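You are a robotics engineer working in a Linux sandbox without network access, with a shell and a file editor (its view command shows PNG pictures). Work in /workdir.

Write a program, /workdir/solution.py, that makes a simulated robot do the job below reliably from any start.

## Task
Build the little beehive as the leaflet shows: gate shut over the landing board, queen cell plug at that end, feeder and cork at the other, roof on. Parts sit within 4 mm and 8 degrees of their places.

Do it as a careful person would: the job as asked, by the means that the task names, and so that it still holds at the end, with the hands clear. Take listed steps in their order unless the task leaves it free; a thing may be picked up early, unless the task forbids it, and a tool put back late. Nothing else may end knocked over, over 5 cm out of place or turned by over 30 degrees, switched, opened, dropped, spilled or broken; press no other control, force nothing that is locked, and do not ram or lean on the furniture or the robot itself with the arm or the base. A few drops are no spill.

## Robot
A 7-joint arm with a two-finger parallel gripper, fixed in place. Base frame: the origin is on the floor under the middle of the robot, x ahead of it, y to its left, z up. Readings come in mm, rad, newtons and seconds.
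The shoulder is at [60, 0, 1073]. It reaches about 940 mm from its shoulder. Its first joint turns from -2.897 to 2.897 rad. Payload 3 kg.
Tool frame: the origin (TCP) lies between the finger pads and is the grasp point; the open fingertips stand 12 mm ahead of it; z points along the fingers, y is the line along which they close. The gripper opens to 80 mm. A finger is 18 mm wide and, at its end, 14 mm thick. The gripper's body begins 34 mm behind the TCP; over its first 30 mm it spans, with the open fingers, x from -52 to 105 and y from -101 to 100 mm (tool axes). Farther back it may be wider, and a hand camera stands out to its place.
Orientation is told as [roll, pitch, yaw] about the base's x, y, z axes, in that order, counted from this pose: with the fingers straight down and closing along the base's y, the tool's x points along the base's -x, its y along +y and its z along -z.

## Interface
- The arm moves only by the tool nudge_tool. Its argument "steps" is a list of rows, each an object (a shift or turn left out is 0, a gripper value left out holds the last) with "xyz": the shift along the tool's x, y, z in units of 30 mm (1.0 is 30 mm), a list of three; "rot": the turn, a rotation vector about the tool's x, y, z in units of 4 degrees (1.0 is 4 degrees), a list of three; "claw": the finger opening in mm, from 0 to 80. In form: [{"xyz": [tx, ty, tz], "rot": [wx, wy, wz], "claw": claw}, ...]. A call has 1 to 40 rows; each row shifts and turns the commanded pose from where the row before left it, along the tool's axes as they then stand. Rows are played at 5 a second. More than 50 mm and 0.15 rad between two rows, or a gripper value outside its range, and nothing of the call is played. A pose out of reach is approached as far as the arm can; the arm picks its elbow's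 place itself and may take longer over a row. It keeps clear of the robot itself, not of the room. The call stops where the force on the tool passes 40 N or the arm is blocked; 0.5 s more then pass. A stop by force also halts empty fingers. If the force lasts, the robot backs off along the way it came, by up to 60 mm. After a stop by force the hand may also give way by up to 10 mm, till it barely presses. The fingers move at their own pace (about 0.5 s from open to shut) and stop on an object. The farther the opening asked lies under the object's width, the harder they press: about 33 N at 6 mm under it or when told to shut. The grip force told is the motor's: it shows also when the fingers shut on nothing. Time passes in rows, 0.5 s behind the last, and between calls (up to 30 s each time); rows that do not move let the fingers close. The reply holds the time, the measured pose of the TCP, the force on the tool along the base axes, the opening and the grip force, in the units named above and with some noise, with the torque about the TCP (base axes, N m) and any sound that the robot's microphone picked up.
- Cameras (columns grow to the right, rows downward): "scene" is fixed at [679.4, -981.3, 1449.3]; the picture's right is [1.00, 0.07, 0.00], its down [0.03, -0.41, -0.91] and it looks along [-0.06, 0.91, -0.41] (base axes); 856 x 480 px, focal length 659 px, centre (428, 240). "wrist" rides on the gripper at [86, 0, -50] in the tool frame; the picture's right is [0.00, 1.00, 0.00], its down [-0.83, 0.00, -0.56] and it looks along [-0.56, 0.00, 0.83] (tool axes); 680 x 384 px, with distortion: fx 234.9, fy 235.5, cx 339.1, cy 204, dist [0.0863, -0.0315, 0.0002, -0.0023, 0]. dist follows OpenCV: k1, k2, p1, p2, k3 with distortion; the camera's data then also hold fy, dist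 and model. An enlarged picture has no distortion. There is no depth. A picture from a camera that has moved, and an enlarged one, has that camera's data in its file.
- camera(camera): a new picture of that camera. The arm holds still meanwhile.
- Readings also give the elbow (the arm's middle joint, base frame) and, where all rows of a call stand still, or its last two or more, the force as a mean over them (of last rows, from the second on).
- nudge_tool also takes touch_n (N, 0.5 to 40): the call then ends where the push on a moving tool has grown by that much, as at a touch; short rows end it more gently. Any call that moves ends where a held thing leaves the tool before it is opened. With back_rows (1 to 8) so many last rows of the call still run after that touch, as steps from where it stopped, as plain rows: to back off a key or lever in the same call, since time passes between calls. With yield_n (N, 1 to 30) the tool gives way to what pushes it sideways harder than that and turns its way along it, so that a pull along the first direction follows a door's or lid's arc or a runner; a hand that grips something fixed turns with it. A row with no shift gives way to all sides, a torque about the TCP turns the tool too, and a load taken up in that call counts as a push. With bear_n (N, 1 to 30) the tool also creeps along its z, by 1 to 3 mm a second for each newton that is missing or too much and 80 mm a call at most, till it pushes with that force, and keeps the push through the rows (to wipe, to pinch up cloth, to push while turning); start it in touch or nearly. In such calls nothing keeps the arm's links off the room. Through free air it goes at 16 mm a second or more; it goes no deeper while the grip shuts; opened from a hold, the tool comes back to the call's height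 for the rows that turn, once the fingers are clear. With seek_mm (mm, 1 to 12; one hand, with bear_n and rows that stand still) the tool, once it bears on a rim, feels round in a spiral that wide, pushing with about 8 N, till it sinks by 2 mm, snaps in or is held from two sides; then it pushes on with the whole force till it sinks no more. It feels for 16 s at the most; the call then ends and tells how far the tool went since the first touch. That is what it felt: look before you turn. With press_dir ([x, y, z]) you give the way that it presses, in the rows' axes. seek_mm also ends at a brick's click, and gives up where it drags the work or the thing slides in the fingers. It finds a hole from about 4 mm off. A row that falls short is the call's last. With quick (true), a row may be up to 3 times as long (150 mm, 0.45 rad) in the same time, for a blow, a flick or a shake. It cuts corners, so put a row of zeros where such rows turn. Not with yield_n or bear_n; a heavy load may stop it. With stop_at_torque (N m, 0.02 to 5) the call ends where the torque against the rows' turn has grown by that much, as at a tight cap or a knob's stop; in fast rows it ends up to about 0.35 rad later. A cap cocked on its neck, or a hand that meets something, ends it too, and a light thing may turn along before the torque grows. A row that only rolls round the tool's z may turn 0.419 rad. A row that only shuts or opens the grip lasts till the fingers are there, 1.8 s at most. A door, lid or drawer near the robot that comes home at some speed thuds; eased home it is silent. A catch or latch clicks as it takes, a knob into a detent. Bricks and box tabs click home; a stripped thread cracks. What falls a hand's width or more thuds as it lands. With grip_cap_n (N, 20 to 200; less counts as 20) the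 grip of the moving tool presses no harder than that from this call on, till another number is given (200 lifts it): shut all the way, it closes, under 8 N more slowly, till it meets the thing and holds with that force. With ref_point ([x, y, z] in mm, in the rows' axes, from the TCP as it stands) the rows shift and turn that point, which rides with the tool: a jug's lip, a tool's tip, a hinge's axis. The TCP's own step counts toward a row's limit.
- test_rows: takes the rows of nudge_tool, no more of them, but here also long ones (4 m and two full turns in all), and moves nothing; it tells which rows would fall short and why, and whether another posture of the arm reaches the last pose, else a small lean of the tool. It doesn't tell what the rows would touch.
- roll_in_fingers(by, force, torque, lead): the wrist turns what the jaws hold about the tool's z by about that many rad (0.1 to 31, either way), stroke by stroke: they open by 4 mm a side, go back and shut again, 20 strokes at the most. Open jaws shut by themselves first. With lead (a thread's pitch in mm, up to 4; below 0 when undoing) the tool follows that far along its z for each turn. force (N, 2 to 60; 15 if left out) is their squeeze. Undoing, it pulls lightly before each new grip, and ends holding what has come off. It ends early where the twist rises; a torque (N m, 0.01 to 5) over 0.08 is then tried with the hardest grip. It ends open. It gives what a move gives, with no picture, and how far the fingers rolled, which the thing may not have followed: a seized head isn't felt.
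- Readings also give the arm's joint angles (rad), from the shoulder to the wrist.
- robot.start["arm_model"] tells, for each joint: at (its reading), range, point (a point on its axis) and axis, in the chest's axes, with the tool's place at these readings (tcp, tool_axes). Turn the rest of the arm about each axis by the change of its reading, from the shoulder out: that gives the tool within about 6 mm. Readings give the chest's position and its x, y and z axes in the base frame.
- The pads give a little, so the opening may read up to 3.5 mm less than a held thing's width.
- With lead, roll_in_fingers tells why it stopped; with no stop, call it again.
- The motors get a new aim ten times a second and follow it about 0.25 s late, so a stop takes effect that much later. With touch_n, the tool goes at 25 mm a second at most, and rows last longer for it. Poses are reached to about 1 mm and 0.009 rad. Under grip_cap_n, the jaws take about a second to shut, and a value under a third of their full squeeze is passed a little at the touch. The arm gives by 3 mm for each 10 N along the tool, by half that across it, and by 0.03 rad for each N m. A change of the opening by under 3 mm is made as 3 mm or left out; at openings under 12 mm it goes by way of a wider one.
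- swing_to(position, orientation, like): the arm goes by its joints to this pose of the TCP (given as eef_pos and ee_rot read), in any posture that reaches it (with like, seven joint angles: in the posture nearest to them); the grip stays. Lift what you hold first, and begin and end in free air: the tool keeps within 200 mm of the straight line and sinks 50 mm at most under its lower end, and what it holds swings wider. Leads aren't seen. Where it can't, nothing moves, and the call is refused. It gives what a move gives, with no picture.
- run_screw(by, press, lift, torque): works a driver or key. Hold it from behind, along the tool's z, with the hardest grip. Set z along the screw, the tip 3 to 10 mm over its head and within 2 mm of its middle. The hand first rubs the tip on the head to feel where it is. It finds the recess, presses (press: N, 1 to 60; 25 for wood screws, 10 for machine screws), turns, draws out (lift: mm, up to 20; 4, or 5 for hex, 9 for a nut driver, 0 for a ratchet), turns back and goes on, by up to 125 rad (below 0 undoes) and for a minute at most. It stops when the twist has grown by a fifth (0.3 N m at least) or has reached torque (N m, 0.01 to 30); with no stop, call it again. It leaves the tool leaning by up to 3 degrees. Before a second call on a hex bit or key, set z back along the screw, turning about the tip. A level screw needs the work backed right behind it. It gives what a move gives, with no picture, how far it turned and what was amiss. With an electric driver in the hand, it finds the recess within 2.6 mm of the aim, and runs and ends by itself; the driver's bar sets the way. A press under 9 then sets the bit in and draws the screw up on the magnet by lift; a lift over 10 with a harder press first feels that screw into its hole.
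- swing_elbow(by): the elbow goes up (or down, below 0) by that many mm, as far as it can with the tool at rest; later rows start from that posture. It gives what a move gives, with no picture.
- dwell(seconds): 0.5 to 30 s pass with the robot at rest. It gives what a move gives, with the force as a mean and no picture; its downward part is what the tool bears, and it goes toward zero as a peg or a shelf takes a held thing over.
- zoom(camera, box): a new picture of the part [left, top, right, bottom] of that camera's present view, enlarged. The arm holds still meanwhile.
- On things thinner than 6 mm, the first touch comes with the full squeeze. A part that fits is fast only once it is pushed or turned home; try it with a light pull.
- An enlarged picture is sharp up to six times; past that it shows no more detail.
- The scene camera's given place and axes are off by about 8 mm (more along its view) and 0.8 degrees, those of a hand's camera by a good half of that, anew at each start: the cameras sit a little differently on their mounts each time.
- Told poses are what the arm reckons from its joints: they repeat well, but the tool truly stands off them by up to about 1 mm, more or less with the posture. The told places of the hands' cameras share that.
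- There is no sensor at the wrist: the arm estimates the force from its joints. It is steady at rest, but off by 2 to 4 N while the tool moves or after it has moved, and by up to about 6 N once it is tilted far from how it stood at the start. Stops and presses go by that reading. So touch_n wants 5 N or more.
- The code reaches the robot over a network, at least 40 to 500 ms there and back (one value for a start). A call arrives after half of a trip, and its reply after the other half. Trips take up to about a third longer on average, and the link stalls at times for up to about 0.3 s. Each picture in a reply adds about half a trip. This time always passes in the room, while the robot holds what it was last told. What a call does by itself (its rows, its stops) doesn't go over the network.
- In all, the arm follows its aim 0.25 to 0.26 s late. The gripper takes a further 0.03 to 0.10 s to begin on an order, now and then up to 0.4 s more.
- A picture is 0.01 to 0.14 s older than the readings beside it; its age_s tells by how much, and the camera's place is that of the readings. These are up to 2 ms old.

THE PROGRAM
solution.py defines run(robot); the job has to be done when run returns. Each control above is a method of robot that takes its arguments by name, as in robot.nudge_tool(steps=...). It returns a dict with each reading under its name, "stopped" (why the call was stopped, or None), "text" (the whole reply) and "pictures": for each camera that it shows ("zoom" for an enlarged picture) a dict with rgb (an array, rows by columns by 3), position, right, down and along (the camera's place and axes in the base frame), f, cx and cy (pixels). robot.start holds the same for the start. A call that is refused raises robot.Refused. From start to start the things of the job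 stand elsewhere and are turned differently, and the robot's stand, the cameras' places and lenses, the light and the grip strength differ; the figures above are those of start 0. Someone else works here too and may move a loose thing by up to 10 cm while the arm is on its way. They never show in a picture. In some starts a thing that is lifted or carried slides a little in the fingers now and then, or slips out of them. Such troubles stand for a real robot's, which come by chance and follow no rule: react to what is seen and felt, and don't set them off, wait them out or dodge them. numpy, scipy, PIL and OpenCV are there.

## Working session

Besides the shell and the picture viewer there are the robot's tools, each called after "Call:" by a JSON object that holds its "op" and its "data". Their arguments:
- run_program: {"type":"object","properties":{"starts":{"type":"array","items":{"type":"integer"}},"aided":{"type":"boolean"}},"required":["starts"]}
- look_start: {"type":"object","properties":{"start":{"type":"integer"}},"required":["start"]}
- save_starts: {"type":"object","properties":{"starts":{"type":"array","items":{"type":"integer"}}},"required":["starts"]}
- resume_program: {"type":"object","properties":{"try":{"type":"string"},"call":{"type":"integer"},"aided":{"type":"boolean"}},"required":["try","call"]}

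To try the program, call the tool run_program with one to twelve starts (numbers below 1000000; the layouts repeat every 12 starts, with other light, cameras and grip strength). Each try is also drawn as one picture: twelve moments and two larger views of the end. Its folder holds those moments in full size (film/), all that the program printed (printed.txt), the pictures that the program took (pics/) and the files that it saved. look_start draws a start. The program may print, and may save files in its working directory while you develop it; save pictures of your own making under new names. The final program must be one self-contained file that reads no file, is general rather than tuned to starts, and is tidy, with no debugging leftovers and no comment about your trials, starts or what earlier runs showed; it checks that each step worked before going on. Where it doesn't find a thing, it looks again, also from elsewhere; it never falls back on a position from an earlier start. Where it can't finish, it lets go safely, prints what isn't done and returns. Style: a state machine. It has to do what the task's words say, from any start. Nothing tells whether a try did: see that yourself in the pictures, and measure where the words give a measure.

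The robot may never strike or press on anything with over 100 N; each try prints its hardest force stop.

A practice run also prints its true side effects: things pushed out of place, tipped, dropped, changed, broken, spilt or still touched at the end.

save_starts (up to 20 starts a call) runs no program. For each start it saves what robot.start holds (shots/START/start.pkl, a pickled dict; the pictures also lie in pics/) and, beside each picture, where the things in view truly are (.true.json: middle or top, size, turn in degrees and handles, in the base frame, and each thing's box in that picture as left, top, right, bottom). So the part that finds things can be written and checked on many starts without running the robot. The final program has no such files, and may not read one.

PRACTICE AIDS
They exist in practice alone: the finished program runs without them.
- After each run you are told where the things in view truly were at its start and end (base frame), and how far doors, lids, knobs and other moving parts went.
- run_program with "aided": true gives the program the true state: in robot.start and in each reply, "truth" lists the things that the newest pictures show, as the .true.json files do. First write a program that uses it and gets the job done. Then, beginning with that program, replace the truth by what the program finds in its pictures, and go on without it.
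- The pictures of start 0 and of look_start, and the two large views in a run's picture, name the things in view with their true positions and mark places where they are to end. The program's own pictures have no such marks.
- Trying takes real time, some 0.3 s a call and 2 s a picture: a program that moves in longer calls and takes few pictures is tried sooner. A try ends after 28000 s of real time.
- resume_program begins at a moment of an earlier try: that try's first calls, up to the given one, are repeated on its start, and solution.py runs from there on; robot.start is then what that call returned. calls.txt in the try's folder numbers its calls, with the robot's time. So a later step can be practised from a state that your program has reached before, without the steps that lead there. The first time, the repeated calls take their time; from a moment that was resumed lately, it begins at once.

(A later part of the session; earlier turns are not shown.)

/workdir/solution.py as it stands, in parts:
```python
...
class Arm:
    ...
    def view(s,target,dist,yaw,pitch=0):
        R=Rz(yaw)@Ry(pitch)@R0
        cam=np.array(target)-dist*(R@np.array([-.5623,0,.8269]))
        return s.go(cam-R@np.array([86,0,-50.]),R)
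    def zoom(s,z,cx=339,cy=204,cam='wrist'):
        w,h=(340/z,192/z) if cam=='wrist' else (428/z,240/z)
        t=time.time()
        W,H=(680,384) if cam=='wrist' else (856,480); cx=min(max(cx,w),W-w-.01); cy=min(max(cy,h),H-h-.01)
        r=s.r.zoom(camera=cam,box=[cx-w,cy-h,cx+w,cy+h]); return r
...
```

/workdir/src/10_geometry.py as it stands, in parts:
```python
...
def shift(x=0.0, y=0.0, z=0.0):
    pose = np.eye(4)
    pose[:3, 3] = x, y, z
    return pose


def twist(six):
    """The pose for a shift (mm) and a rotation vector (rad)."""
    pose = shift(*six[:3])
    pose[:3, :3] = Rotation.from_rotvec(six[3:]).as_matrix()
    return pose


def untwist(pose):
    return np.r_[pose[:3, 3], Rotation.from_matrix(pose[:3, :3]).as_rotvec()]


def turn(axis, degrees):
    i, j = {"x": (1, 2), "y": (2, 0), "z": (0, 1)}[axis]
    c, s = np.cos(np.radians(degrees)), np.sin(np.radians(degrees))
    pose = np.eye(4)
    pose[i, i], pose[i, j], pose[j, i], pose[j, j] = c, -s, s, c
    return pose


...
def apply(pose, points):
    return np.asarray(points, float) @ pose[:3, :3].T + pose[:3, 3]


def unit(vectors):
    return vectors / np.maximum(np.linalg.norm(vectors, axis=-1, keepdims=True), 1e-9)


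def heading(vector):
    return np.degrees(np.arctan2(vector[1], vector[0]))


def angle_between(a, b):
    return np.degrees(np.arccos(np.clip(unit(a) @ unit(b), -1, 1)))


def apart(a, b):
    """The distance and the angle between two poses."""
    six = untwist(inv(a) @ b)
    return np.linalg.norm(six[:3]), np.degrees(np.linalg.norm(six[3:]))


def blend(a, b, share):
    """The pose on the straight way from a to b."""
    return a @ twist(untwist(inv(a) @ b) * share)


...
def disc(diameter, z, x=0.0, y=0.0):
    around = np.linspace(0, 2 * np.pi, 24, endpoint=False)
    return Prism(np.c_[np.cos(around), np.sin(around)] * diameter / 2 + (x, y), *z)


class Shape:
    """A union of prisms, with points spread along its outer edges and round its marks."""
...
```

```bash
cd /workdir
cat > src/20_parts.py <<'E'
# ---------------------------------------------------------------- the kit

SIGNS = (1, -1)
FLOOR_TOP, SIDE_TOP, POST_TOP, RAIL_TOP = 24.0, 124.0, 152.0, 80.0


def hive_shape():
    solids = [box(162, 178.2, (14, FLOOR_TOP)), box(100, (-119, -89.3), (16, FLOOR_TOP))]
    post = [((57.3, 81), (65.3, 89.1)), ((72.3, 81), (59.3, 65.3)),
            ((51.3, 59.75), (59.3, 67.8)), ((51.3, 57.3), (80.3, 89.1))]
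    for a, b, (x, y) in itertools.product(SIGNS, SIGNS, post):
        solids.append(box(np.multiply(x, a), np.multiply(y, b), (FLOOR_TOP, POST_TOP)))
    return Shape(solids)


def side_shape():
    ends = [-64.45] + [y + side for y in (-45, -15, 15, 45) for side in (-5.9, 5.9)] + [64.45]
    return Shape([box(128.9, 10.8, (0, 90))] + [box(ends[k:k + 2], 10.8, (90, 99.8)) for k in range(0, 10, 2)])


def entrance_shape():
    solids = [box(112.9, 10.8, (14, 127.9))]
    for a in SIGNS:
        solids += [box((13 * a, 56.45 * a), 10.8, (0, 14)),
                   box((18.8 * a, 26 * a), (-11.9, -5.4), (0, 55.7)),
                   box((13 * a, 26 * a), (-14.6, -11.9), (0, 55.7))]
    return Shape(solids, spacing=2)


def frame_shape():
    bars = [box((49 * a, 55 * a), 14, (0, 75)) for a in SIGNS]
    return Shape(bars + [box(110, 13.9, (75, 83.8)), box(142, 9.8, (76, 83.8)),
                         box(98, 14, (0, 6)), box(98, 3, (6, 75))])


def feeder_shape():
    solids = [box(95, 15, (0, 2))]
    for a in SIGNS:
        solids += [box(99.4, (7.5 * a, 9.7 * a), (0, 83.8)), box((47.5 * a, 49.7 * a), 15, (0, 83.8)),
                   box((49.7 * a, 70.9 * a), 9.8, (76, 83.8))]
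    return Shape(solids)


def cover_shape():
    lips = [box((72.6 * a, 80.6 * a), 57.1, (0, 8)) for a in SIGNS]
    return Shape(lips + [box(161.2, 57.1, (8, 15.8))], [disc(12, (8, 15.8))])


def roof_shape():
    solids = [box(181, 197, (24, 27.8)), box(69.6, 15.6, (27.8, 52))]
    for a in SIGNS:
        solids += [box((83.5 * a, 90.5 * a), 197, (0, 24)), box(167, (91.5 * a, 98.5 * a), (0, 24))]
    return Shape(solids, spacing=3)


def stand_shape():
    screws = [disc(6.3, (0, 21.5), 15 * a, 9 * b) for a in SIGNS for b in SIGNS]
    return Shape([box(50, (3.3 * a, 15 * a), (0, 21.5)) for a in SIGNS], screws, spacing=2)


def block_shape():
    marks = [disc(12.5, (0, 29.8), 30 * a) for a in SIGNS] + [disc(6.3, (0, 29.8), 52 * a, 10.8 * a) for a in SIGNS]
    return Shape([box(120, 36, (0, 29.8))], marks)


SHAPES = {
    "hive": hive_shape(),
    "side": side_shape(),
    "entrance": entrance_shape(),
    "blue": Shape([box(112.9, 10.8, (0, 127.9))]),
    "gate": Shape([box(35.9, 5, (0, 89.8)), box(15.8, (-17.6, -2.5), (68, 87.7))], spacing=1.5),
    "frame": frame_shape(),
    "feeder": feeder_shape(),
    "cover": cover_shape(),
    "plug": Shape([disc(20, (0, 13.8)), disc(11, (-9.7, 0)), disc(8.2, (-24, -9.7))], spacing=1.5),
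    "cork": Shape([disc(21, (0, 11.8)), disc(11, (-10, 0))], spacing=1.5),
    "roof": roof_shape(),
    "stand": stand_shape(),
    "block": block_shape(),
}


def hand_shape(gap):
    """The gripper in the tool frame, with the wrist behind it."""
    solids = [box(38, 202, (-64, -34)), box(58, 204, (-115, -64)), box((-53, -29), 26, (-81, -43)),
              box((70, 106), 26, (-84, -49)), box((28, 70), 12, (-100, -68)), disc(104, (-260, -115))]
    for a in SIGNS:
        for y, z, width in (((0, 14.4), (-6, 12), 18), ((8, 19), (-12, -6), 19),
                            ((11, 22), (-18, -12), 20), ((11, 25.5), (-34, -18), 22)):
            solids.append(box(width, (np.add(y, gap / 2)) * a, z))
    return Shape(solids, spacing=4)

E
cat > src/30_arm.py <<'E'
# ---------------------------------------------------------------- the arm

DOWN = turn("y", 180)
UPPER_ARM, FOREARM, WRIST_OFFSET, HAND_LENGTH = 326.6, 392.8, 88.0, 207.0
MAX_ROWS = 40


class Setback(Exception):
    """A step did not work out and has to be begun again."""


def tool_pose(reply):
    return shift(*reply["eef_pos"]) @ twist(
        np.r_[0, 0, 0, Rotation.from_euler("xyz", reply["ee_rot"]).as_rotvec()]) @ DOWN


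def rows_through(start, poses):
    rows = []
    for a, b in zip([start] + poses, poses):
        step = untwist(inv(a) @ b)
        rows.append({"xyz": (step[:3] / 30).tolist(), "rot": (np.degrees(step[3:]) / 4).tolist()})
    return rows


def divide(start, poses, step, angle=7.5):
    """The way through the poses in steps no longer than given."""
    way = []
    for a, b in zip([start] + poses, poses):
        distance, rotation = apart(a, b)
        count = int(np.ceil(max(distance / step, rotation / angle, 1e-6)))
        way += [blend(a, b, (k + 1) / count) for k in range(count)]
    return way


class Arm:
    """Moves the tool through poses in the base frame and keeps the latest readings."""

    def __init__(self, robot):
        self.robot = robot
        self.shoulder = np.add(robot.start["chest position"], robot.start["arm_model"]["point"][0])
        self.note(robot.start)
        self.aim = self.pose

    def note(self, reply):
        self.pose = tool_pose(reply)
        self.gap = reply["finger_gap"]
        self.force = np.array(reply["ft_force"])
        self.stopped = reply["stopped"]

    def follow(self, way, rest=0, **options):
        """Plays one row for each pose; tells whether the tool got to the last."""
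        way = way + way[-1:] * rest
        for first in range(0, len(way), MAX_ROWS):
            part = way[first:first + MAX_ROWS]
            start = self.aim
            self.note(self.robot.nudge_tool(steps=rows_through(start, part), **options))
            distance, rotation = apart(self.pose, part[-1])
            if self.stopped or distance > 5 or rotation > 2:
                nearest = min(divide(start, part, 0.25 if self.stopped else 50, 1),
                              key=lambda pose: np.linalg.norm(pose[:3, 3] - self.pose[:3, 3]))
                distance, rotation = apart(self.pose, nearest)
                self.aim = nearest if self.stopped and distance < 1.5 and rotation < 1 else self.pose
                return False
            self.aim = part[-1]
        return True

    def move(self, *poses, speed=150, rest=0, **options):
        """Goes straight from pose to pose."""
        return self.follow(divide(self.aim, list(poses), speed / 5), rest, **options)

    def feel(self, pose, force=6, speed=20):
        """Goes straight towards the pose until something is touched."""
        return self.move(pose, speed=speed, touch_n=force)

    def fingers(self, opening, **options):
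        self.note(self.robot.nudge_tool(steps=[{"claw": float(np.clip(opening, 0, 80))}], **options))

    def stretch(self, pose):
        """How many mm the arm has to spare at the pose, and how far its last joint is from its limits."""
        axis = pose[:3, 2]
        flange = pose[:3, 3] - HAND_LENGTH * axis - self.shoulder
        outward = unit(flange - (flange @ axis) * axis)
        spare = UPPER_ARM + FOREARM - np.linalg.norm(flange - WRIST_OFFSET * outward)
        return spare, 164 - abs(self.polar(pose)[5] - 45)

    def polar(self, pose):
        """Bearing, radius, height, the lean in the frame of that bearing, and the roll about the tool."""
        offset = pose[:3, 3] - self.shoulder
        bearing = heading(offset)
        local = turn("z", -bearing) @ pose
        axis = np.cross(-UP, local[:3, 2])
        lean = unit(axis) * np.radians(angle_between(-UP, local[:3, 2]))
        roll = heading((inv(twist(np.r_[0, 0, 0, lean])) @ local @ DOWN)[:3, 0])
        return np.array([bearing, np.hypot(*offset[:2]), pose[2, 3], lean[0], lean[1], (roll + 135) % 360 - 135])

    def from_polar(self, values):
        bearing, radius, height, lean_x, lean_y, roll = values
        return (shift(*self.shoulder[:2]) @ turn("z", bearing) @ shift(radius, 0, height)
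                @ twist([0, 0, 0, lean_x, lean_y, 0]) @ turn("z", roll) @ DOWN)

    def within_reach(self, pose, spare=12):
        """The pose, drawn in towards the robot as far as it has to be."""
        values = self.polar(pose)
        while self.stretch(self.from_polar(values))[0] < spare and values[1] > 300:
            values[1] -= 5
        return self.from_polar(values)

    def arc(self, start, goal):
        """Poses on a way round the shoulder that keeps the last joint within its range."""
        a, b = self.polar(start), self.polar(goal)
        change = b - a
        length = np.linalg.norm([np.radians(change[0]) * (a[1] + b[1]) / 2, change[1], change[2]])
        count = int(np.ceil(max(length / 130, abs(change[5]) / 35, np.linalg.norm(change[3:5]) / 0.4, 1e-6)))
        return [self.within_reach(self.from_polar(a + change * k / count), 6) for k in range(1, count)] + [goal]

    def can_follow(self, poses):
        """Asks the robot whether it would reach the poses, one after the other."""
        try:
            reply = self.robot.test_rows(steps=rows_through(self.aim, poses[:MAX_ROWS]))
        except self.robot.Refused:
            return False
        return "would fall short" not in reply

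E
cat > src/40_vision.py <<'E'
# ---------------------------------------------------------------- pictures

PIXEL_CENTRE = 0.5


def camera_pose(picture):
    left, _, right = np.linalg.svd(np.c_[picture["right"], picture["down"], picture["along"]])
    pose = shift(*picture["position"])
    pose[:3, :3] = left @ right
    return pose


class Camera:
    """The wrist camera: where it is told to sit on the tool, and how it truly stands off that."""

    def __init__(self, robot, arm):
        self.robot, self.arm = robot, arm
        self.lens = robot.start["pictures"]["wrist"]
        self.size = np.array(self.lens["rgb"].shape[1::-1], float)
        self.seat = inv(arm.pose) @ camera_pose(self.lens)
        self.seats = [untwist(self.seat)]
        self.error = np.eye(4)

    def shoot(self, points=None, most=4.0):
        """An enlarged picture round the points, or of all that is in view."""
        low, high = np.array([60.0, 15.0]), self.size - (60, 50)
        if points is not None:
            local = apply(inv(self.arm.aim @ self.seat @ self.error), points)
            local = local[local[:, 2] > 10]
            if len(local):
                spots = local[:, :2] / local[:, 2:] * self.lens["f"] + (self.lens["cx"], self.lens["cy"])
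                low, high = (np.clip(corner, (60, 5), self.size - (60, 5)) for corner in (spots.min(0), spots.max(0)))
        half = self.size / 2 * np.clip(((high - low) / self.size).max() * 1.08, 1 / most, 0.9)
        middle = np.clip((low + high) / 2, half + 0.5, self.size - half - 0.5)
        reply = self.robot.zoom(camera="wrist", box=np.r_[middle - half, middle + half].tolist())
        picture = reply["pictures"]["zoom"]
        return View(picture, self, self.arm.gap)

    def learn_seat(self, view):
        """Averages the camera's place on the tool over the readings so far."""
        self.seats.append(untwist(inv(self.arm.pose) @ view.told))
        self.seat = twist(np.mean(self.seats, axis=0))


class View:
    """One picture with its camera."""

    def __init__(self, picture, camera, gap):
        self.camera, self.gap = camera, gap
        self.told = camera_pose(picture)
        self.rgb = picture["rgb"]
        self.focal = picture["f"]
        self.centre = np.array([picture["cx"], picture["cy"]]) - PIXEL_CENTRE
E
cat > /tmp/tail.py <<'E'
import pickle
def run(robot):
    arm=Arm(robot);cam=Camera(robot,arm)
    sc=robot.start['pictures']['scene'];table=arm.shoulder[2]-333
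    hit=sc['position']+sc['along']*(table+60-sc['position'][2])/sc['along'][2]
    mid=heading(hit-arm.shoulder)-8
    plan=[(b,470,table+400,.24) for b in (-40,-13,13,40)]+[(b,640,table+320,.17) for b in (42,21,0,-21,-42)]
    data=[]
    arm.move(shift(z=max(0,table+330-arm.aim[2,3]))@arm.aim)
    for b,r,z,l in plan:
        g=arm.from_polar([mid+b,r,z,0,l,0])
        ok=arm.move(*arm.arc(arm.aim,g),speed=240,rest=1)
        rep=robot.zoom(camera='wrist',box=[50,10,630,338])
        data.append(dict(pic=rep['pictures']['zoom'],pose=arm.pose,truth=rep.get('truth'),ok=ok))
        if not ok: print('short',b,r,arm.stopped)
    tr={(t['name'],tuple(t['centre'])):t for d in data for t in d['truth']}
    L=[t for t in tr.values() if t['name']=='leaflet'][0]
    H=[t for t in tr.values() if t['name']=='hive floor'][0]
    c=np.array(H['centre']);b=heading(c-arm.shoulder)
    for roll,lean in ((0,10),(80,20),(160,25),(-80,20)):
        Rr=turn('z',b+roll)@turn('y',lean)@DOWN
        g=shift(*(c+UP*10-320*(Rr@cam.seat)[:3,2]))@Rr@inv(shift(*cam.seat[:3,3]))
        g=arm.within_reach(g)
        ok=arm.move(*arm.arc(arm.aim,g),speed=240,rest=1)
        if not ok: print('short',roll,arm.stopped)
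        v=cam.shoot(apply(shift(*c),[[a*110,b_*110,z] for a in SIGNS for b_ in SIGNS for z in (-50,76)]))
        data.append(dict(pic=dict(rgb=v.rgb,position=v.told[:3,3],right=v.told[:3,0],down=v.told[:3,1],along=v.told[:3,2],f=v.focal,cx=v.centre[0]+.5,cy=v.centre[1]+.5),pose=arm.pose,ok=ok))
    pickle.dump(dict(data=data,truth=list(tr.values()),start=robot.start),open('survey.pkl','wb'))
E
cat src/*.py /tmp/tail.py > solution.py; python3 -c "import solution"
```

```text
(no output)
```

Call:
{"op": "run_program", "data": {"starts": [12,13,14,15,16,17,18,19,20,21,22,23], "aided": true}}

```text
start 12: the program ran to its end; ended at 39 s after 27 calls; force stops 0; side effects: none; picture: runs/010_start12/film.png
truly, at the start (base frame, mm): hive floor middle [561.0, 330.0, 816.0], turned 138.0 degrees; notched side wall middle [385.0, 442.0, 790.0], turned -45.0 degrees; notched side wall middle [435.0, 491.0, 790.0], turned -45.0 degrees; blue end wall middle [484.0, 541.0, 804.0], turned -45.0 degrees; entrance wall middle [322.0, 378.0, 804.0], turned -45.0 degrees; wax frame middle [212.0, 516.0, 782.0], turned -45.0 degrees; wax frame middle [258.0, 562.0, 782.0], turned -45.0 degrees; wax frame middle [304.0, 608.0, 782.0], turned -45.0 degrees; red feeder middle [578.0, 576.0, 782.0], turned 152.0 degrees; entrance gate middle [546.0, 170.0, 758.0], turned 125.0 degrees; cover board middle [752.0, 325.0, 748.0], turned 49.0 degrees; cover board middle [733.0, 103.0, 748.0], turned -43.0 degrees; cork stopper middle [697.0, 4.0, 773.0], turned -45.0 degrees; hive roof middle [891.0, 187.0, 766.0], turned -114.0 degrees
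truly, at the end (base frame, mm): hive floor middle [561.0, 330.0, 816.0], turned 138.0 degrees; notched side wall middle [385.0, 442.0, 790.0], turned -45.0 degrees; notched side wall middle [435.0, 491.0, 790.0], turned -45.0 degrees; blue end wall middle [484.0, 541.0, 804.0], turned -45.0 degrees; entrance wall middle [322.0, 378.0, 804.0], turned -45.0 degrees; wax frame middle [212.0, 516.0, 782.0], turned -45.0 degrees; wax frame middle [258.0, 562.0, 782.0], turned -45.0 degrees; wax frame middle [304.0, 608.0, 782.0], turned -45.0 degrees; red feeder middle [578.0, 576.0, 782.0], turned 152.0 degrees; entrance gate middle [546.0, 170.0, 758.0], turned 125.0 degrees; cover board middle [752.0, 325.0, 748.0], turned 49.0 degrees; cover board middle [733.0, 103.0, 748.0], turned -43.0 degrees; queen cell plug middle [624.0, 75.0, 750.0], turned 152.0 degrees; cork stopper middle [697.0, 4.0, 773.0], turned -45.0 degrees; hive roof middle [891.0, 187.0, 766.0], turned -114.0 degrees; leaflet middle [789.0, 600.0, 873.0], turned -50.0 degrees

start 13: the program ran to its end; ended at 42 s after 27 calls; force stops 0; side effects: none; picture: runs/010_start13/film.png
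truly, at the start (base frame, mm): hive floor middle [546.0, 502.0, 816.0], turned 133.0 degrees; notched side wall middle [315.0, 513.0, 790.0], turned -45.0 degrees; notched side wall middle [364.0, 562.0, 790.0], turned -45.0 degrees; blue end wall middle [414.0, 612.0, 804.0], turned -45.0 degrees; entrance wall middle [251.0, 449.0, 804.0], turned -45.0 degrees; wax frame middle [141.0, 587.0, 782.0], turned -45.0 degrees; wax frame middle [187.0, 633.0, 782.0], turned -45.0 degrees; wax frame middle [233.0, 679.0, 782.0], turned -45.0 degrees; red feeder middle [361.0, 796.0, 782.0], turned 46.0 degrees; entrance gate middle [422.0, 303.0, 745.0], turned 102.0 degrees; cover board middle [604.0, 321.0, 748.0], turned 12.0 degrees; cover board middle [713.0, 121.0, 748.0], turned -25.0 degrees; queen cell plug middle [504.0, 255.0, 750.0], turned -117.0 degrees; cork stopper middle [626.0, 74.0, 773.0], turned -45.0 degrees; hive roof middle [890.0, 319.0, 766.0], turned -120.0 degrees
truly, at the end (base frame, mm): hive floor middle [546.0, 502.0, 816.0], turned 133.0 degrees; notched side wall middle [315.0, 513.0, 790.0], turned -45.0 degrees; notched side wall middle [364.0, 562.0, 790.0], turned -45.0 degrees; blue end wall middle [414.0, 612.0, 804.0], turned -45.0 degrees; entrance wall middle [251.0, 449.0, 804.0], turned -45.0 degrees; wax frame middle [141.0, 587.0, 782.0], turned -45.0 degrees; wax frame middle [187.0, 633.0, 782.0], turned -45.0 degrees; wax frame middle [233.0, 679.0, 782.0], turned -45.0 degrees; red feeder middle [361.0, 796.0, 782.0], turned 46.0 degrees; entrance gate middle [422.0, 303.0, 745.0], turned 102.0 degrees; cover board middle [604.0, 321.0, 748.0], turned 12.0 degrees; cover board middle [713.0, 121.0, 748.0], turned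 -25.0 degrees; queen cell plug middle [504.0, 255.0, 750.0], turned -117.0 degrees; cork stopper middle [626.0, 74.0, 773.0], turned -45.0 degrees; hive roof middle [890.0, 319.0, 766.0], turned -120.0 degrees; leaflet middle [716.0, 677.0, 873.0], turned -41.0 degrees

start 14: the program ran to its end; ended at 39 s after 27 calls; force stops 0; side effects: none; picture: runs/010_start14/film.png
truly, at the start (base frame, mm): hive floor middle [491.0, 392.0, 816.0], turned 125.0 degrees; notched side wall middle [315.0, 513.0, 790.0], turned -45.0 degrees; notched side wall middle [364.0, 562.0, 790.0], turned -45.0 degrees; blue end wall middle [414.0, 612.0, 804.0], turned -45.0 degrees; entrance wall middle [251.0, 449.0, 804.0], turned -45.0 degrees; wax frame middle [141.0, 587.0, 782.0], turned -45.0 degrees; wax frame middle [187.0, 633.0, 782.0], turned -45.0 degrees; wax frame middle [233.0, 679.0, 782.0], turned -45.0 degrees; red feeder middle [367.0, 839.0, 782.0], turned 175.0 degrees; entrance gate middle [410.0, 208.0, 745.0], turned -123.0 degrees; cover board middle [629.0, 274.0, 748.0], turned -144.0 degrees; cover board middle [680.0, 106.0, 748.0], turned 138.0 degrees; queen cell plug middle [497.0, 175.0, 750.0], turned 105.0 degrees; cork stopper middle [626.0, 74.0, 773.0], turned -45.0 degrees; hive roof middle [836.0, 241.0, 766.0], turned 42.0 degrees
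truly, at the end (base frame, mm): hive floor middle [491.0, 392.0, 816.0], turned 125.0 degrees; notched side wall middle [315.0, 513.0, 790.0], turned -45.0 degrees; notched side wall middle [364.0, 562.0, 790.0], turned -45.0 degrees; blue end wall middle [414.0, 612.0, 804.0], turned -45.0 degrees; entrance wall middle [251.0, 449.0, 804.0], turned -45.0 degrees; wax frame middle [141.0, 587.0, 782.0], turned -45.0 degrees; wax frame middle [187.0, 633.0, 782.0], turned -45.0 degrees; wax frame middle [233.0, 679.0, 782.0], turned -45.0 degrees; red feeder middle [367.0, 839.0, 782.0], turned 175.0 degrees; entrance gate middle [410.0, 208.0, 745.0], turned -123.0 degrees; cover board middle [629.0, 274.0, 748.0], turned -144.0 degrees; cover board middle [680.0, 106.0, 748.0], turned 138.0 degrees; queen cell plug middle [497.0, 175.0, 750.0], turned 105.0 degrees; cork stopper middle [626.0, 74.0, 773.0], turned -45.0 degrees; hive roof middle [836.0, 241.0, 766.0], turned 42.0 degrees; leaflet middle [631.0, 637.0, 873.0], turned -55.0 degrees

start 15: the program ran to its end; ended at 45 s after 27 calls; force stops 0; side effects: none; picture: runs/010_start15/film.png
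truly, at the start (base frame, mm): hive floor middle [593.0, 309.0, 816.0], turned -43.0 degrees; notched side wall middle [421.0, 407.0, 790.0], turned -45.0 degrees; notched side wall middle [470.0, 456.0, 790.0], turned -45.0 degrees; blue end wall middle [520.0, 506.0, 804.0], turned -45.0 degrees; entrance wall middle [357.0, 343.0, 804.0], turned -45.0 degrees; wax frame middle [247.0, 481.0, 782.0], turned -45.0 degrees; wax frame middle [293.0, 527.0, 782.0], turned -45.0 degrees; wax frame middle [339.0, 573.0, 782.0], turned -45.0 degrees; red feeder middle [521.0, 683.0, 782.0], turned -63.0 degrees; entrance gate middle [676.0, 123.0, 745.0], turned 54.0 degrees; cover board middle [780.0, 259.0, 748.0], turned 47.0 degrees; cover board middle [817.0, 43.0, 748.0], turned -52.0 degrees; queen cell plug middle [534.0, 156.0, 750.0], turned 77.0 degrees; cork stopper middle [732.0, -32.0, 773.0], turned -45.0 degrees; hive roof middle [917.0, 177.0, 766.0], turned -54.0 degrees
truly, at the end (base frame, mm): hive floor middle [593.0, 309.0, 816.0], turned -43.0 degrees; notched side wall middle [421.0, 407.0, 790.0], turned -45.0 degrees; notched side wall middle [470.0, 456.0, 790.0], turned -45.0 degrees; blue end wall middle [520.0, 506.0, 804.0], turned -45.0 degrees; entrance wall middle [357.0, 343.0, 804.0], turned -45.0 degrees; wax frame middle [247.0, 481.0, 782.0], turned -45.0 degrees; wax frame middle [293.0, 527.0, 782.0], turned -45.0 degrees; wax frame middle [339.0, 573.0, 782.0], turned -45.0 degrees; red feeder middle [521.0, 683.0, 782.0], turned -63.0 degrees; entrance gate middle [676.0, 123.0, 745.0], turned 54.0 degrees; cover board middle [780.0, 259.0, 748.0], turned 47.0 degrees; cover board middle [817.0, 43.0, 748.0], turned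 -52.0 degrees; queen cell plug middle [534.0, 156.0, 750.0], turned 77.0 degrees; cork stopper middle [732.0, -32.0, 773.0], turned -45.0 degrees; hive roof middle [917.0, 177.0, 766.0], turned -54.0 degrees; leaflet middle [817.0, 549.0, 873.0], turned -43.0 degrees

start 16: the program ran to its end; ended at 48 s after 27 calls; force stops 0; side effects: none; picture: runs/010_start16/film.png
truly, at the start (base frame, mm): hive floor middle [522.0, 311.0, 816.0], turned -43.0 degrees; notched side wall middle [385.0, 442.0, 790.0], turned -45.0 degrees; notched side wall middle [435.0, 491.0, 790.0], turned -45.0 degrees; blue end wall middle [484.0, 541.0, 804.0], turned -45.0 degrees; entrance wall middle [322.0, 378.0, 804.0], turned -45.0 degrees; wax frame middle [212.0, 516.0, 782.0], turned -45.0 degrees; wax frame middle [258.0, 562.0, 782.0], turned -45.0 degrees; wax frame middle [304.0, 608.0, 782.0], turned -45.0 degrees; red feeder middle [389.0, 726.0, 782.0], turned 120.0 degrees; entrance gate middle [552.0, 142.0, 785.0], turned -45.0 degrees; cover board middle [693.0, 244.0, 748.0], turned 40.0 degrees; cover board middle [758.0, 42.0, 748.0], turned -37.0 degrees; queen cell plug middle [578.0, 189.0, 750.0], turned -175.0 degrees; cork stopper middle [697.0, 4.0, 773.0], turned -45.0 degrees; hive roof middle [924.0, 161.0, 766.0], turned -60.0 degrees
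truly, at the end (base frame, mm): hive floor middle [522.0, 311.0, 816.0], turned -43.0 degrees; notched side wall middle [385.0, 442.0, 790.0], turned -45.0 degrees; notched side wall middle [435.0, 491.0, 790.0], turned -45.0 degrees; blue end wall middle [484.0, 541.0, 804.0], turned -45.0 degrees; entrance wall middle [322.0, 378.0, 804.0], turned -45.0 degrees; wax frame middle [212.0, 516.0, 782.0], turned -45.0 degrees; wax frame middle [258.0, 562.0, 782.0], turned -45.0 degrees; wax frame middle [304.0, 608.0, 782.0], turned -45.0 degrees; red feeder middle [389.0, 726.0, 782.0], turned 120.0 degrees; entrance gate middle [552.0, 142.0, 785.0], turned -45.0 degrees; cover board middle [693.0, 244.0, 748.0], turned 40.0 degrees; cover board middle [758.0, 42.0, 748.0], turned -37.0 degrees; queen cell plug middle [578.0, 189.0, 750.0], turned -175.0 degrees; cork stopper middle [697.0, 4.0, 773.0], turned -45.0 degrees; hive roof middle [924.0, 161.0, 766.0], turned -60.0 degrees; leaflet middle [766.0, 556.0, 873.0], turned -55.0 degrees

start 17: the program ran to its end; ended at 39 s after 27 calls; force stops 0; side effects: none; picture: runs/010_start17/film.png
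truly, at the start (base frame, mm): hive floor middle [471.0, 363.0, 816.0], turned -46.0 degrees; notched side wall middle [350.0, 477.0, 790.0], turned -45.0 degrees; notched side wall middle [400.0, 527.0, 790.0], turned -45.0 degrees; blue end wall middle [449.0, 576.0, 804.0], turned -45.0 degrees; entrance wall middle [286.0, 414.0, 804.0], turned -45.0 degrees; wax frame middle [177.0, 552.0, 782.0], turned -45.0 degrees; wax frame middle [223.0, 598.0, 782.0], turned -45.0 degrees; wax frame middle [269.0, 643.0, 782.0], turned -45.0 degrees; red feeder middle [381.0, 735.0, 782.0], turned -171.0 degrees; entrance gate middle [589.0, 206.0, 745.0], turned 115.0 degrees; cover board middle [630.0, 315.0, 748.0], turned 58.0 degrees; cover board middle [688.0, 156.0, 748.0], turned -45.0 degrees; queen cell plug middle [575.0, 85.0, 750.0], turned -136.0 degrees; cork stopper middle [661.0, 39.0, 773.0], turned -45.0 degrees; hive roof middle [905.0, 221.0, 766.0], turned 21.0 degrees
truly, at the end (base frame, mm): hive floor middle [471.0, 363.0, 816.0], turned -46.0 degrees; notched side wall middle [350.0, 477.0, 790.0], turned -45.0 degrees; notched side wall middle [400.0, 527.0, 790.0], turned -45.0 degrees; blue end wall middle [449.0, 576.0, 804.0], turned -45.0 degrees; entrance wall middle [286.0, 414.0, 804.0], turned -45.0 degrees; wax frame middle [177.0, 552.0, 782.0], turned -45.0 degrees; wax frame middle [223.0, 598.0, 782.0], turned -45.0 degrees; wax frame middle [269.0, 643.0, 782.0], turned -45.0 degrees; red feeder middle [381.0, 735.0, 782.0], turned -171.0 degrees; entrance gate middle [589.0, 206.0, 745.0], turned 115.0 degrees; cover board middle [630.0, 315.0, 748.0], turned 58.0 degrees; cover board middle [688.0, 156.0, 748.0], turned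 -45.0 degrees; queen cell plug middle [575.0, 85.0, 750.0], turned -136.0 degrees; cork stopper middle [661.0, 39.0, 773.0], turned -45.0 degrees; hive roof middle [905.0, 221.0, 766.0], turned 21.0 degrees; leaflet middle [678.0, 597.0, 873.0], turned -43.0 degrees

start 18: the program ran to its end; ended at 41 s after 27 calls; force stops 0; side effects: none; picture: runs/010_start18/film.png
truly, at the start (base frame, mm): hive floor middle [538.0, 376.0, 816.0], turned -39.0 degrees; notched side wall middle [385.0, 513.0, 790.0], turned -45.0 degrees; notched side wall middle [435.0, 562.0, 790.0], turned -45.0 degrees; blue end wall middle [484.0, 612.0, 804.0], turned -45.0 degrees; entrance wall middle [322.0, 449.0, 804.0], turned -45.0 degrees; wax frame middle [212.0, 587.0, 782.0], turned -45.0 degrees; wax frame middle [258.0, 633.0, 782.0], turned -45.0 degrees; wax frame middle [304.0, 679.0, 782.0], turned -45.0 degrees; red feeder middle [400.0, 771.0, 782.0], turned -179.0 degrees; entrance gate middle [449.0, 237.0, 745.0], turned 88.0 degrees; cover board middle [674.0, 297.0, 748.0], turned 48.0 degrees; cover board middle [762.0, 104.0, 748.0], turned -45.0 degrees; queen cell plug middle [609.0, 148.0, 750.0], turned -95.0 degrees; cork stopper middle [697.0, 74.0, 773.0], turned -45.0 degrees; hive roof middle [851.0, 246.0, 766.0], turned 45.0 degrees
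truly, at the end (base frame, mm): hive floor middle [538.0, 376.0, 816.0], turned -39.0 degrees; notched side wall middle [385.0, 513.0, 790.0], turned -45.0 degrees; notched side wall middle [435.0, 562.0, 790.0], turned -45.0 degrees; blue end wall middle [484.0, 612.0, 804.0], turned -45.0 degrees; entrance wall middle [322.0, 449.0, 804.0], turned -45.0 degrees; wax frame middle [212.0, 587.0, 782.0], turned -45.0 degrees; wax frame middle [258.0, 633.0, 782.0], turned -45.0 degrees; wax frame middle [304.0, 679.0, 782.0], turned -45.0 degrees; red feeder middle [400.0, 771.0, 782.0], turned -179.0 degrees; entrance gate middle [449.0, 237.0, 745.0], turned 88.0 degrees; cover board middle [674.0, 297.0, 748.0], turned 48.0 degrees; cover board middle [762.0, 104.0, 748.0], turned -45.0 degrees; queen cell plug middle [609.0, 148.0, 750.0], turned -95.0 degrees; cork stopper middle [697.0, 74.0, 773.0], turned -45.0 degrees; hive roof middle [851.0, 246.0, 766.0], turned 45.0 degrees

start 19: the program ran to its end; ended at 41 s after 27 calls; force stops 0; side effects: none; picture: runs/010_start19/film.png
truly, at the start (base frame, mm): hive floor middle [576.0, 298.0, 816.0], turned -61.0 degrees; notched side wall middle [421.0, 407.0, 790.0], turned -45.0 degrees; notched side wall middle [470.0, 456.0, 790.0], turned -45.0 degrees; blue end wall middle [520.0, 506.0, 804.0], turned -45.0 degrees; entrance wall middle [357.0, 343.0, 804.0], turned -45.0 degrees; wax frame middle [247.0, 481.0, 782.0], turned -45.0 degrees; wax frame middle [293.0, 527.0, 782.0], turned -45.0 degrees; wax frame middle [339.0, 573.0, 782.0], turned -45.0 degrees; red feeder middle [420.0, 707.0, 782.0], turned -109.0 degrees; entrance gate middle [433.0, 188.0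, 745.0], turned -115.0 degrees; cover board middle [708.0, 199.0, 748.0], turned 47.0 degrees; cover board middle [754.0, 49.0, 748.0], turned -58.0 degrees; queen cell plug middle [560.0, 97.0, 750.0], turned -119.0 degrees; cork stopper middle [732.0, -32.0, 773.0], turned -45.0 degrees; hive roof middle [907.0, 164.0, 766.0], turned 156.0 degrees
truly, at the end (base frame, mm): hive floor middle [576.0, 298.0, 816.0], turned -61.0 degrees; notched side wall middle [421.0, 407.0, 790.0], turned -45.0 degrees; notched side wall middle [470.0, 456.0, 790.0], turned -45.0 degrees; blue end wall middle [520.0, 506.0, 804.0], turned -45.0 degrees; entrance wall middle [357.0, 343.0, 804.0], turned -45.0 degrees; wax frame middle [247.0, 481.0, 782.0], turned -45.0 degrees; wax frame middle [293.0, 527.0, 782.0], turned -45.0 degrees; wax frame middle [339.0, 573.0, 782.0], turned -45.0 degrees; red feeder middle [420.0, 707.0, 782.0], turned -109.0 degrees; entrance gate middle [433.0, 188.0, 745.0], turned -115.0 degrees; cover board middle [708.0, 199.0, 748.0], turned 47.0 degrees; cover board middle [754.0, 49.0, 748.0], turned -58.0 degrees; queen cell plug middle [560.0, 97.0, 750.0], turned -119.0 degrees; cork stopper middle [732.0, -32.0, 773.0], turned -45.0 degrees; hive roof middle [907.0, 164.0, 766.0], turned 156.0 degrees; leaflet middle [763.0, 546.0, 873.0], turned -31.0 degrees

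start 20: the program ran to its end; ended at 48 s after 27 calls; force stops 0; side effects: none; picture: runs/010_start20/film.png
truly, at the start (base frame, mm): hive floor middle [663.0, 384.0, 816.0], turned -134.0 degrees; notched side wall middle [421.0, 407.0, 790.0], turned -45.0 degrees; notched side wall middle [470.0, 456.0, 790.0], turned -45.0 degrees; blue end wall middle [520.0, 506.0, 804.0], turned -45.0 degrees; entrance wall middle [357.0, 343.0, 804.0], turned -45.0 degrees; wax frame middle [247.0, 481.0, 782.0], turned -45.0 degrees; wax frame middle [293.0, 527.0, 782.0], turned -45.0 degrees; wax frame middle [339.0, 573.0, 782.0], turned -45.0 degrees; red feeder middle [419.0, 663.0, 782.0], turned 125.0 degrees; entrance gate middle [513.0, 227.0, 745.0], turned -40.0 degrees; cover board middle [706.0, 157.0, 748.0], turned 47.0 degrees; cover board middle [774.0, 11.0, 748.0], turned -49.0 degrees; queen cell plug middle [591.0, 157.0, 750.0], turned -166.0 degrees; cork stopper middle [732.0, -32.0, 773.0], turned -45.0 degrees; hive roof middle [928.0, 114.0, 766.0], turned -55.0 degrees
truly, at the end (base frame, mm): hive floor middle [663.0, 384.0, 816.0], turned -134.0 degrees; notched side wall middle [421.0, 407.0, 790.0], turned -45.0 degrees; notched side wall middle [470.0, 456.0, 790.0], turned -45.0 degrees; blue end wall middle [520.0, 506.0, 804.0], turned -45.0 degrees; entrance wall middle [357.0, 343.0, 804.0], turned -45.0 degrees; wax frame middle [247.0, 481.0, 782.0], turned -45.0 degrees; wax frame middle [293.0, 527.0, 782.0], turned -45.0 degrees; wax frame middle [339.0, 573.0, 782.0], turned -45.0 degrees; red feeder middle [419.0, 663.0, 782.0], turned 125.0 degrees; entrance gate middle [513.0, 227.0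, 745.0], turned -40.0 degrees; cover board middle [706.0, 157.0, 748.0], turned 47.0 degrees; cover board middle [774.0, 11.0, 748.0], turned -49.0 degrees; queen cell plug middle [591.0, 157.0, 750.0], turned -166.0 degrees; cork stopper middle [732.0, -32.0, 773.0], turned -45.0 degrees; hive roof middle [928.0, 114.0, 766.0], turned -55.0 degrees; leaflet middle [856.0, 538.0, 873.0], turned -45.0 degrees

start 21: the program ran to its end; ended at 50 s after 27 calls; force stops 0; side effects: none; picture: runs/010_start21/film.png
truly, at the start (base frame, mm): hive floor middle [586.0, -35.0, 816.0], turned -89.0 degrees; notched side wall middle [585.0, 140.0, 790.0], turned -90.0 degrees; notched side wall middle [655.0, 140.0, 790.0], turned -90.0 degrees; blue end wall middle [725.0, 140.0, 804.0], turned -90.0 degrees; entrance wall middle [495.0, 140.0, 804.0], turned -90.0 degrees; wax frame middle [515.0, 315.0, 782.0], turned -90.0 degrees; wax frame middle [580.0, 315.0, 782.0], turned -90.0 degrees; wax frame middle [645.0, 315.0, 782.0], turned -90.0 degrees; red feeder middle [878.0, 372.0, 782.0], turned -34.0 degrees; entrance gate middle [561.0, -196.0, 745.0], turned 130.0 degrees; cover board middle [665.0, -212.0, 748.0], turned 24.0 degrees; cover board middle [575.0, -397.0, 748.0], turned -95.0 degrees; queen cell plug middle [523.0, -280.0, 750.0], turned 121.0 degrees; cork stopper middle [495.0, -390.0, 773.0], turned -90.0 degrees; hive roof middle [758.0, -495.0, 766.0], turned 45.0 degrees
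truly, at the end (base frame, mm): hive floor middle [586.0, -35.0, 816.0], turned -89.0 degrees; notched side wall middle [585.0, 140.0, 790.0], turned -90.0 degrees; notched side wall middle [655.0, 140.0, 790.0], turned -90.0 degrees; blue end wall middle [725.0, 140.0, 804.0], turned -90.0 degrees; entrance wall middle [495.0, 140.0, 804.0], turned -90.0 degrees; wax frame middle [515.0, 315.0, 782.0], turned -90.0 degrees; wax frame middle [580.0, 315.0, 782.0], turned -90.0 degrees; wax frame middle [645.0, 315.0, 782.0], turned -90.0 degrees; red feeder middle [878.0, 372.0, 782.0], turned -34.0 degrees; entrance gate middle [561.0, -196.0, 745.0], turned 130.0 degrees; cover board middle [665.0, -212.0, 748.0], turned 24.0 degrees; cover board middle [575.0, -397.0, 748.0], turned -95.0 degrees; queen cell plug middle [523.0, -280.0, 750.0], turned 121.0 degrees; cork stopper middle [495.0, -390.0, 773.0], turned -90.0 degrees; hive roof middle [758.0, -495.0, 766.0], turned 45.0 degrees; leaflet middle [952.0, 63.0, 873.0], turned -80.0 degrees

start 22: the program ran to its end; ended at 46 s after 27 calls; force stops 0; side effects: none; picture: runs/010_start22/film.png
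truly, at the start (base frame, mm): hive floor middle [618.0, 310.0, 816.0], turned -44.0 degrees; notched side wall middle [456.0, 442.0, 790.0], turned -45.0 degrees; notched side wall middle [506.0, 491.0, 790.0], turned -45.0 degrees; blue end wall middle [555.0, 541.0, 804.0], turned -45.0 degrees; entrance wall middle [392.0, 378.0, 804.0], turned -45.0 degrees; wax frame middle [283.0, 516.0, 782.0], turned -45.0 degrees; wax frame middle [329.0, 562.0, 782.0], turned -45.0 degrees; wax frame middle [375.0, 608.0, 782.0], turned -45.0 degrees; red feeder middle [543.0, 712.0, 782.0], turned -143.0 degrees; entrance gate middle [511.0, 184.0, 745.0], turned -64.0 degrees; cover board middle [765.0, 247.0, 748.0], turned 48.0 degrees; cover board middle [799.0, 79.0, 748.0], turned -45.0 degrees; queen cell plug middle [645.0, 98.0, 750.0], turned 123.0 degrees; cork stopper middle [767.0, 4.0, 773.0], turned -45.0 degrees; hive roof middle [922.0, 180.0, 766.0], turned 47.0 degrees
truly, at the end (base frame, mm): hive floor middle [618.0, 310.0, 816.0], turned -44.0 degrees; notched side wall middle [456.0, 442.0, 790.0], turned -45.0 degrees; notched side wall middle [506.0, 491.0, 790.0], turned -45.0 degrees; blue end wall middle [555.0, 541.0, 804.0], turned -45.0 degrees; entrance wall middle [392.0, 378.0, 804.0], turned -45.0 degrees; wax frame middle [283.0, 516.0, 782.0], turned -45.0 degrees; wax frame middle [329.0, 562.0, 782.0], turned -45.0 degrees; wax frame middle [375.0, 608.0, 782.0], turned -45.0 degrees; red feeder middle [543.0, 712.0, 782.0], turned -143.0 degrees; entrance gate middle [511.0, 184.0, 745.0], turned -64.0 degrees; cover board middle [765.0, 247.0, 748.0], turned 48.0 degrees; cover board middle [799.0, 79.0, 748.0], turned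 -45.0 degrees; queen cell plug middle [645.0, 98.0, 750.0], turned 123.0 degrees; cork stopper middle [767.0, 4.0, 773.0], turned -45.0 degrees; hive roof middle [922.0, 180.0, 766.0], turned 47.0 degrees; leaflet middle [884.0, 548.0, 873.0], turned -48.0 degrees

start 23: the program ran to its end; ended at 41 s after 27 calls; force stops 0; side effects: none; picture: runs/010_start23/film.png
truly, at the start (base frame, mm): hive floor middle [491.0, 423.0, 816.0], turned 128.0 degrees; notched side wall middle [350.0, 548.0, 790.0], turned -45.0 degrees; notched side wall middle [400.0, 598.0, 790.0], turned -45.0 degrees; blue end wall middle [449.0, 647.0, 804.0], turned -45.0 degrees; entrance wall middle [286.0, 484.0, 804.0], turned -45.0 degrees; wax frame middle [177.0, 622.0, 782.0], turned -45.0 degrees; wax frame middle [223.0, 668.0, 782.0], turned -45.0 degrees; wax frame middle [269.0, 714.0, 782.0], turned -45.0 degrees; red feeder middle [398.0, 769.0, 782.0], turned 137.0 degrees; entrance gate middle [576.0, 292.0, 745.0], turned 117.0 degrees; cover board middle [696.0, 382.0, 748.0], turned 48.0 degrees; cover board middle [723.0, 175.0, 748.0], turned -45.0 degrees; queen cell plug middle [578.0, 191.0, 750.0], turned -31.0 degrees; cork stopper middle [661.0, 110.0, 773.0], turned -45.0 degrees; hive roof middle [913.0, 274.0, 766.0], turned 87.0 degrees
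truly, at the end (base frame, mm): hive floor middle [491.0, 423.0, 816.0], turned 128.0 degrees; notched side wall middle [350.0, 548.0, 790.0], turned -45.0 degrees; notched side wall middle [400.0, 598.0, 790.0], turned -45.0 degrees; blue end wall middle [449.0, 647.0, 804.0], turned -45.0 degrees; entrance wall middle [286.0, 484.0, 804.0], turned -45.0 degrees; wax frame middle [177.0, 622.0, 782.0], turned -45.0 degrees; wax frame middle [223.0, 668.0, 782.0], turned -45.0 degrees; wax frame middle [269.0, 714.0, 782.0], turned -45.0 degrees; red feeder middle [398.0, 769.0, 782.0], turned 137.0 degrees; entrance gate middle [576.0, 292.0, 745.0], turned 117.0 degrees; cover board middle [696.0, 382.0, 748.0], turned 48.0 degrees; cover board middle [723.0, 175.0, 748.0], turned -45.0 degrees; queen cell plug middle [578.0, 191.0, 750.0], turned -31.0 degrees; cork stopper middle [661.0, 110.0, 773.0], turned -45.0 degrees; hive roof middle [913.0, 274.0, 766.0], turned 87.0 degrees; leaflet middle [714.0, 706.0, 873.0], turned -49.0 degrees
```

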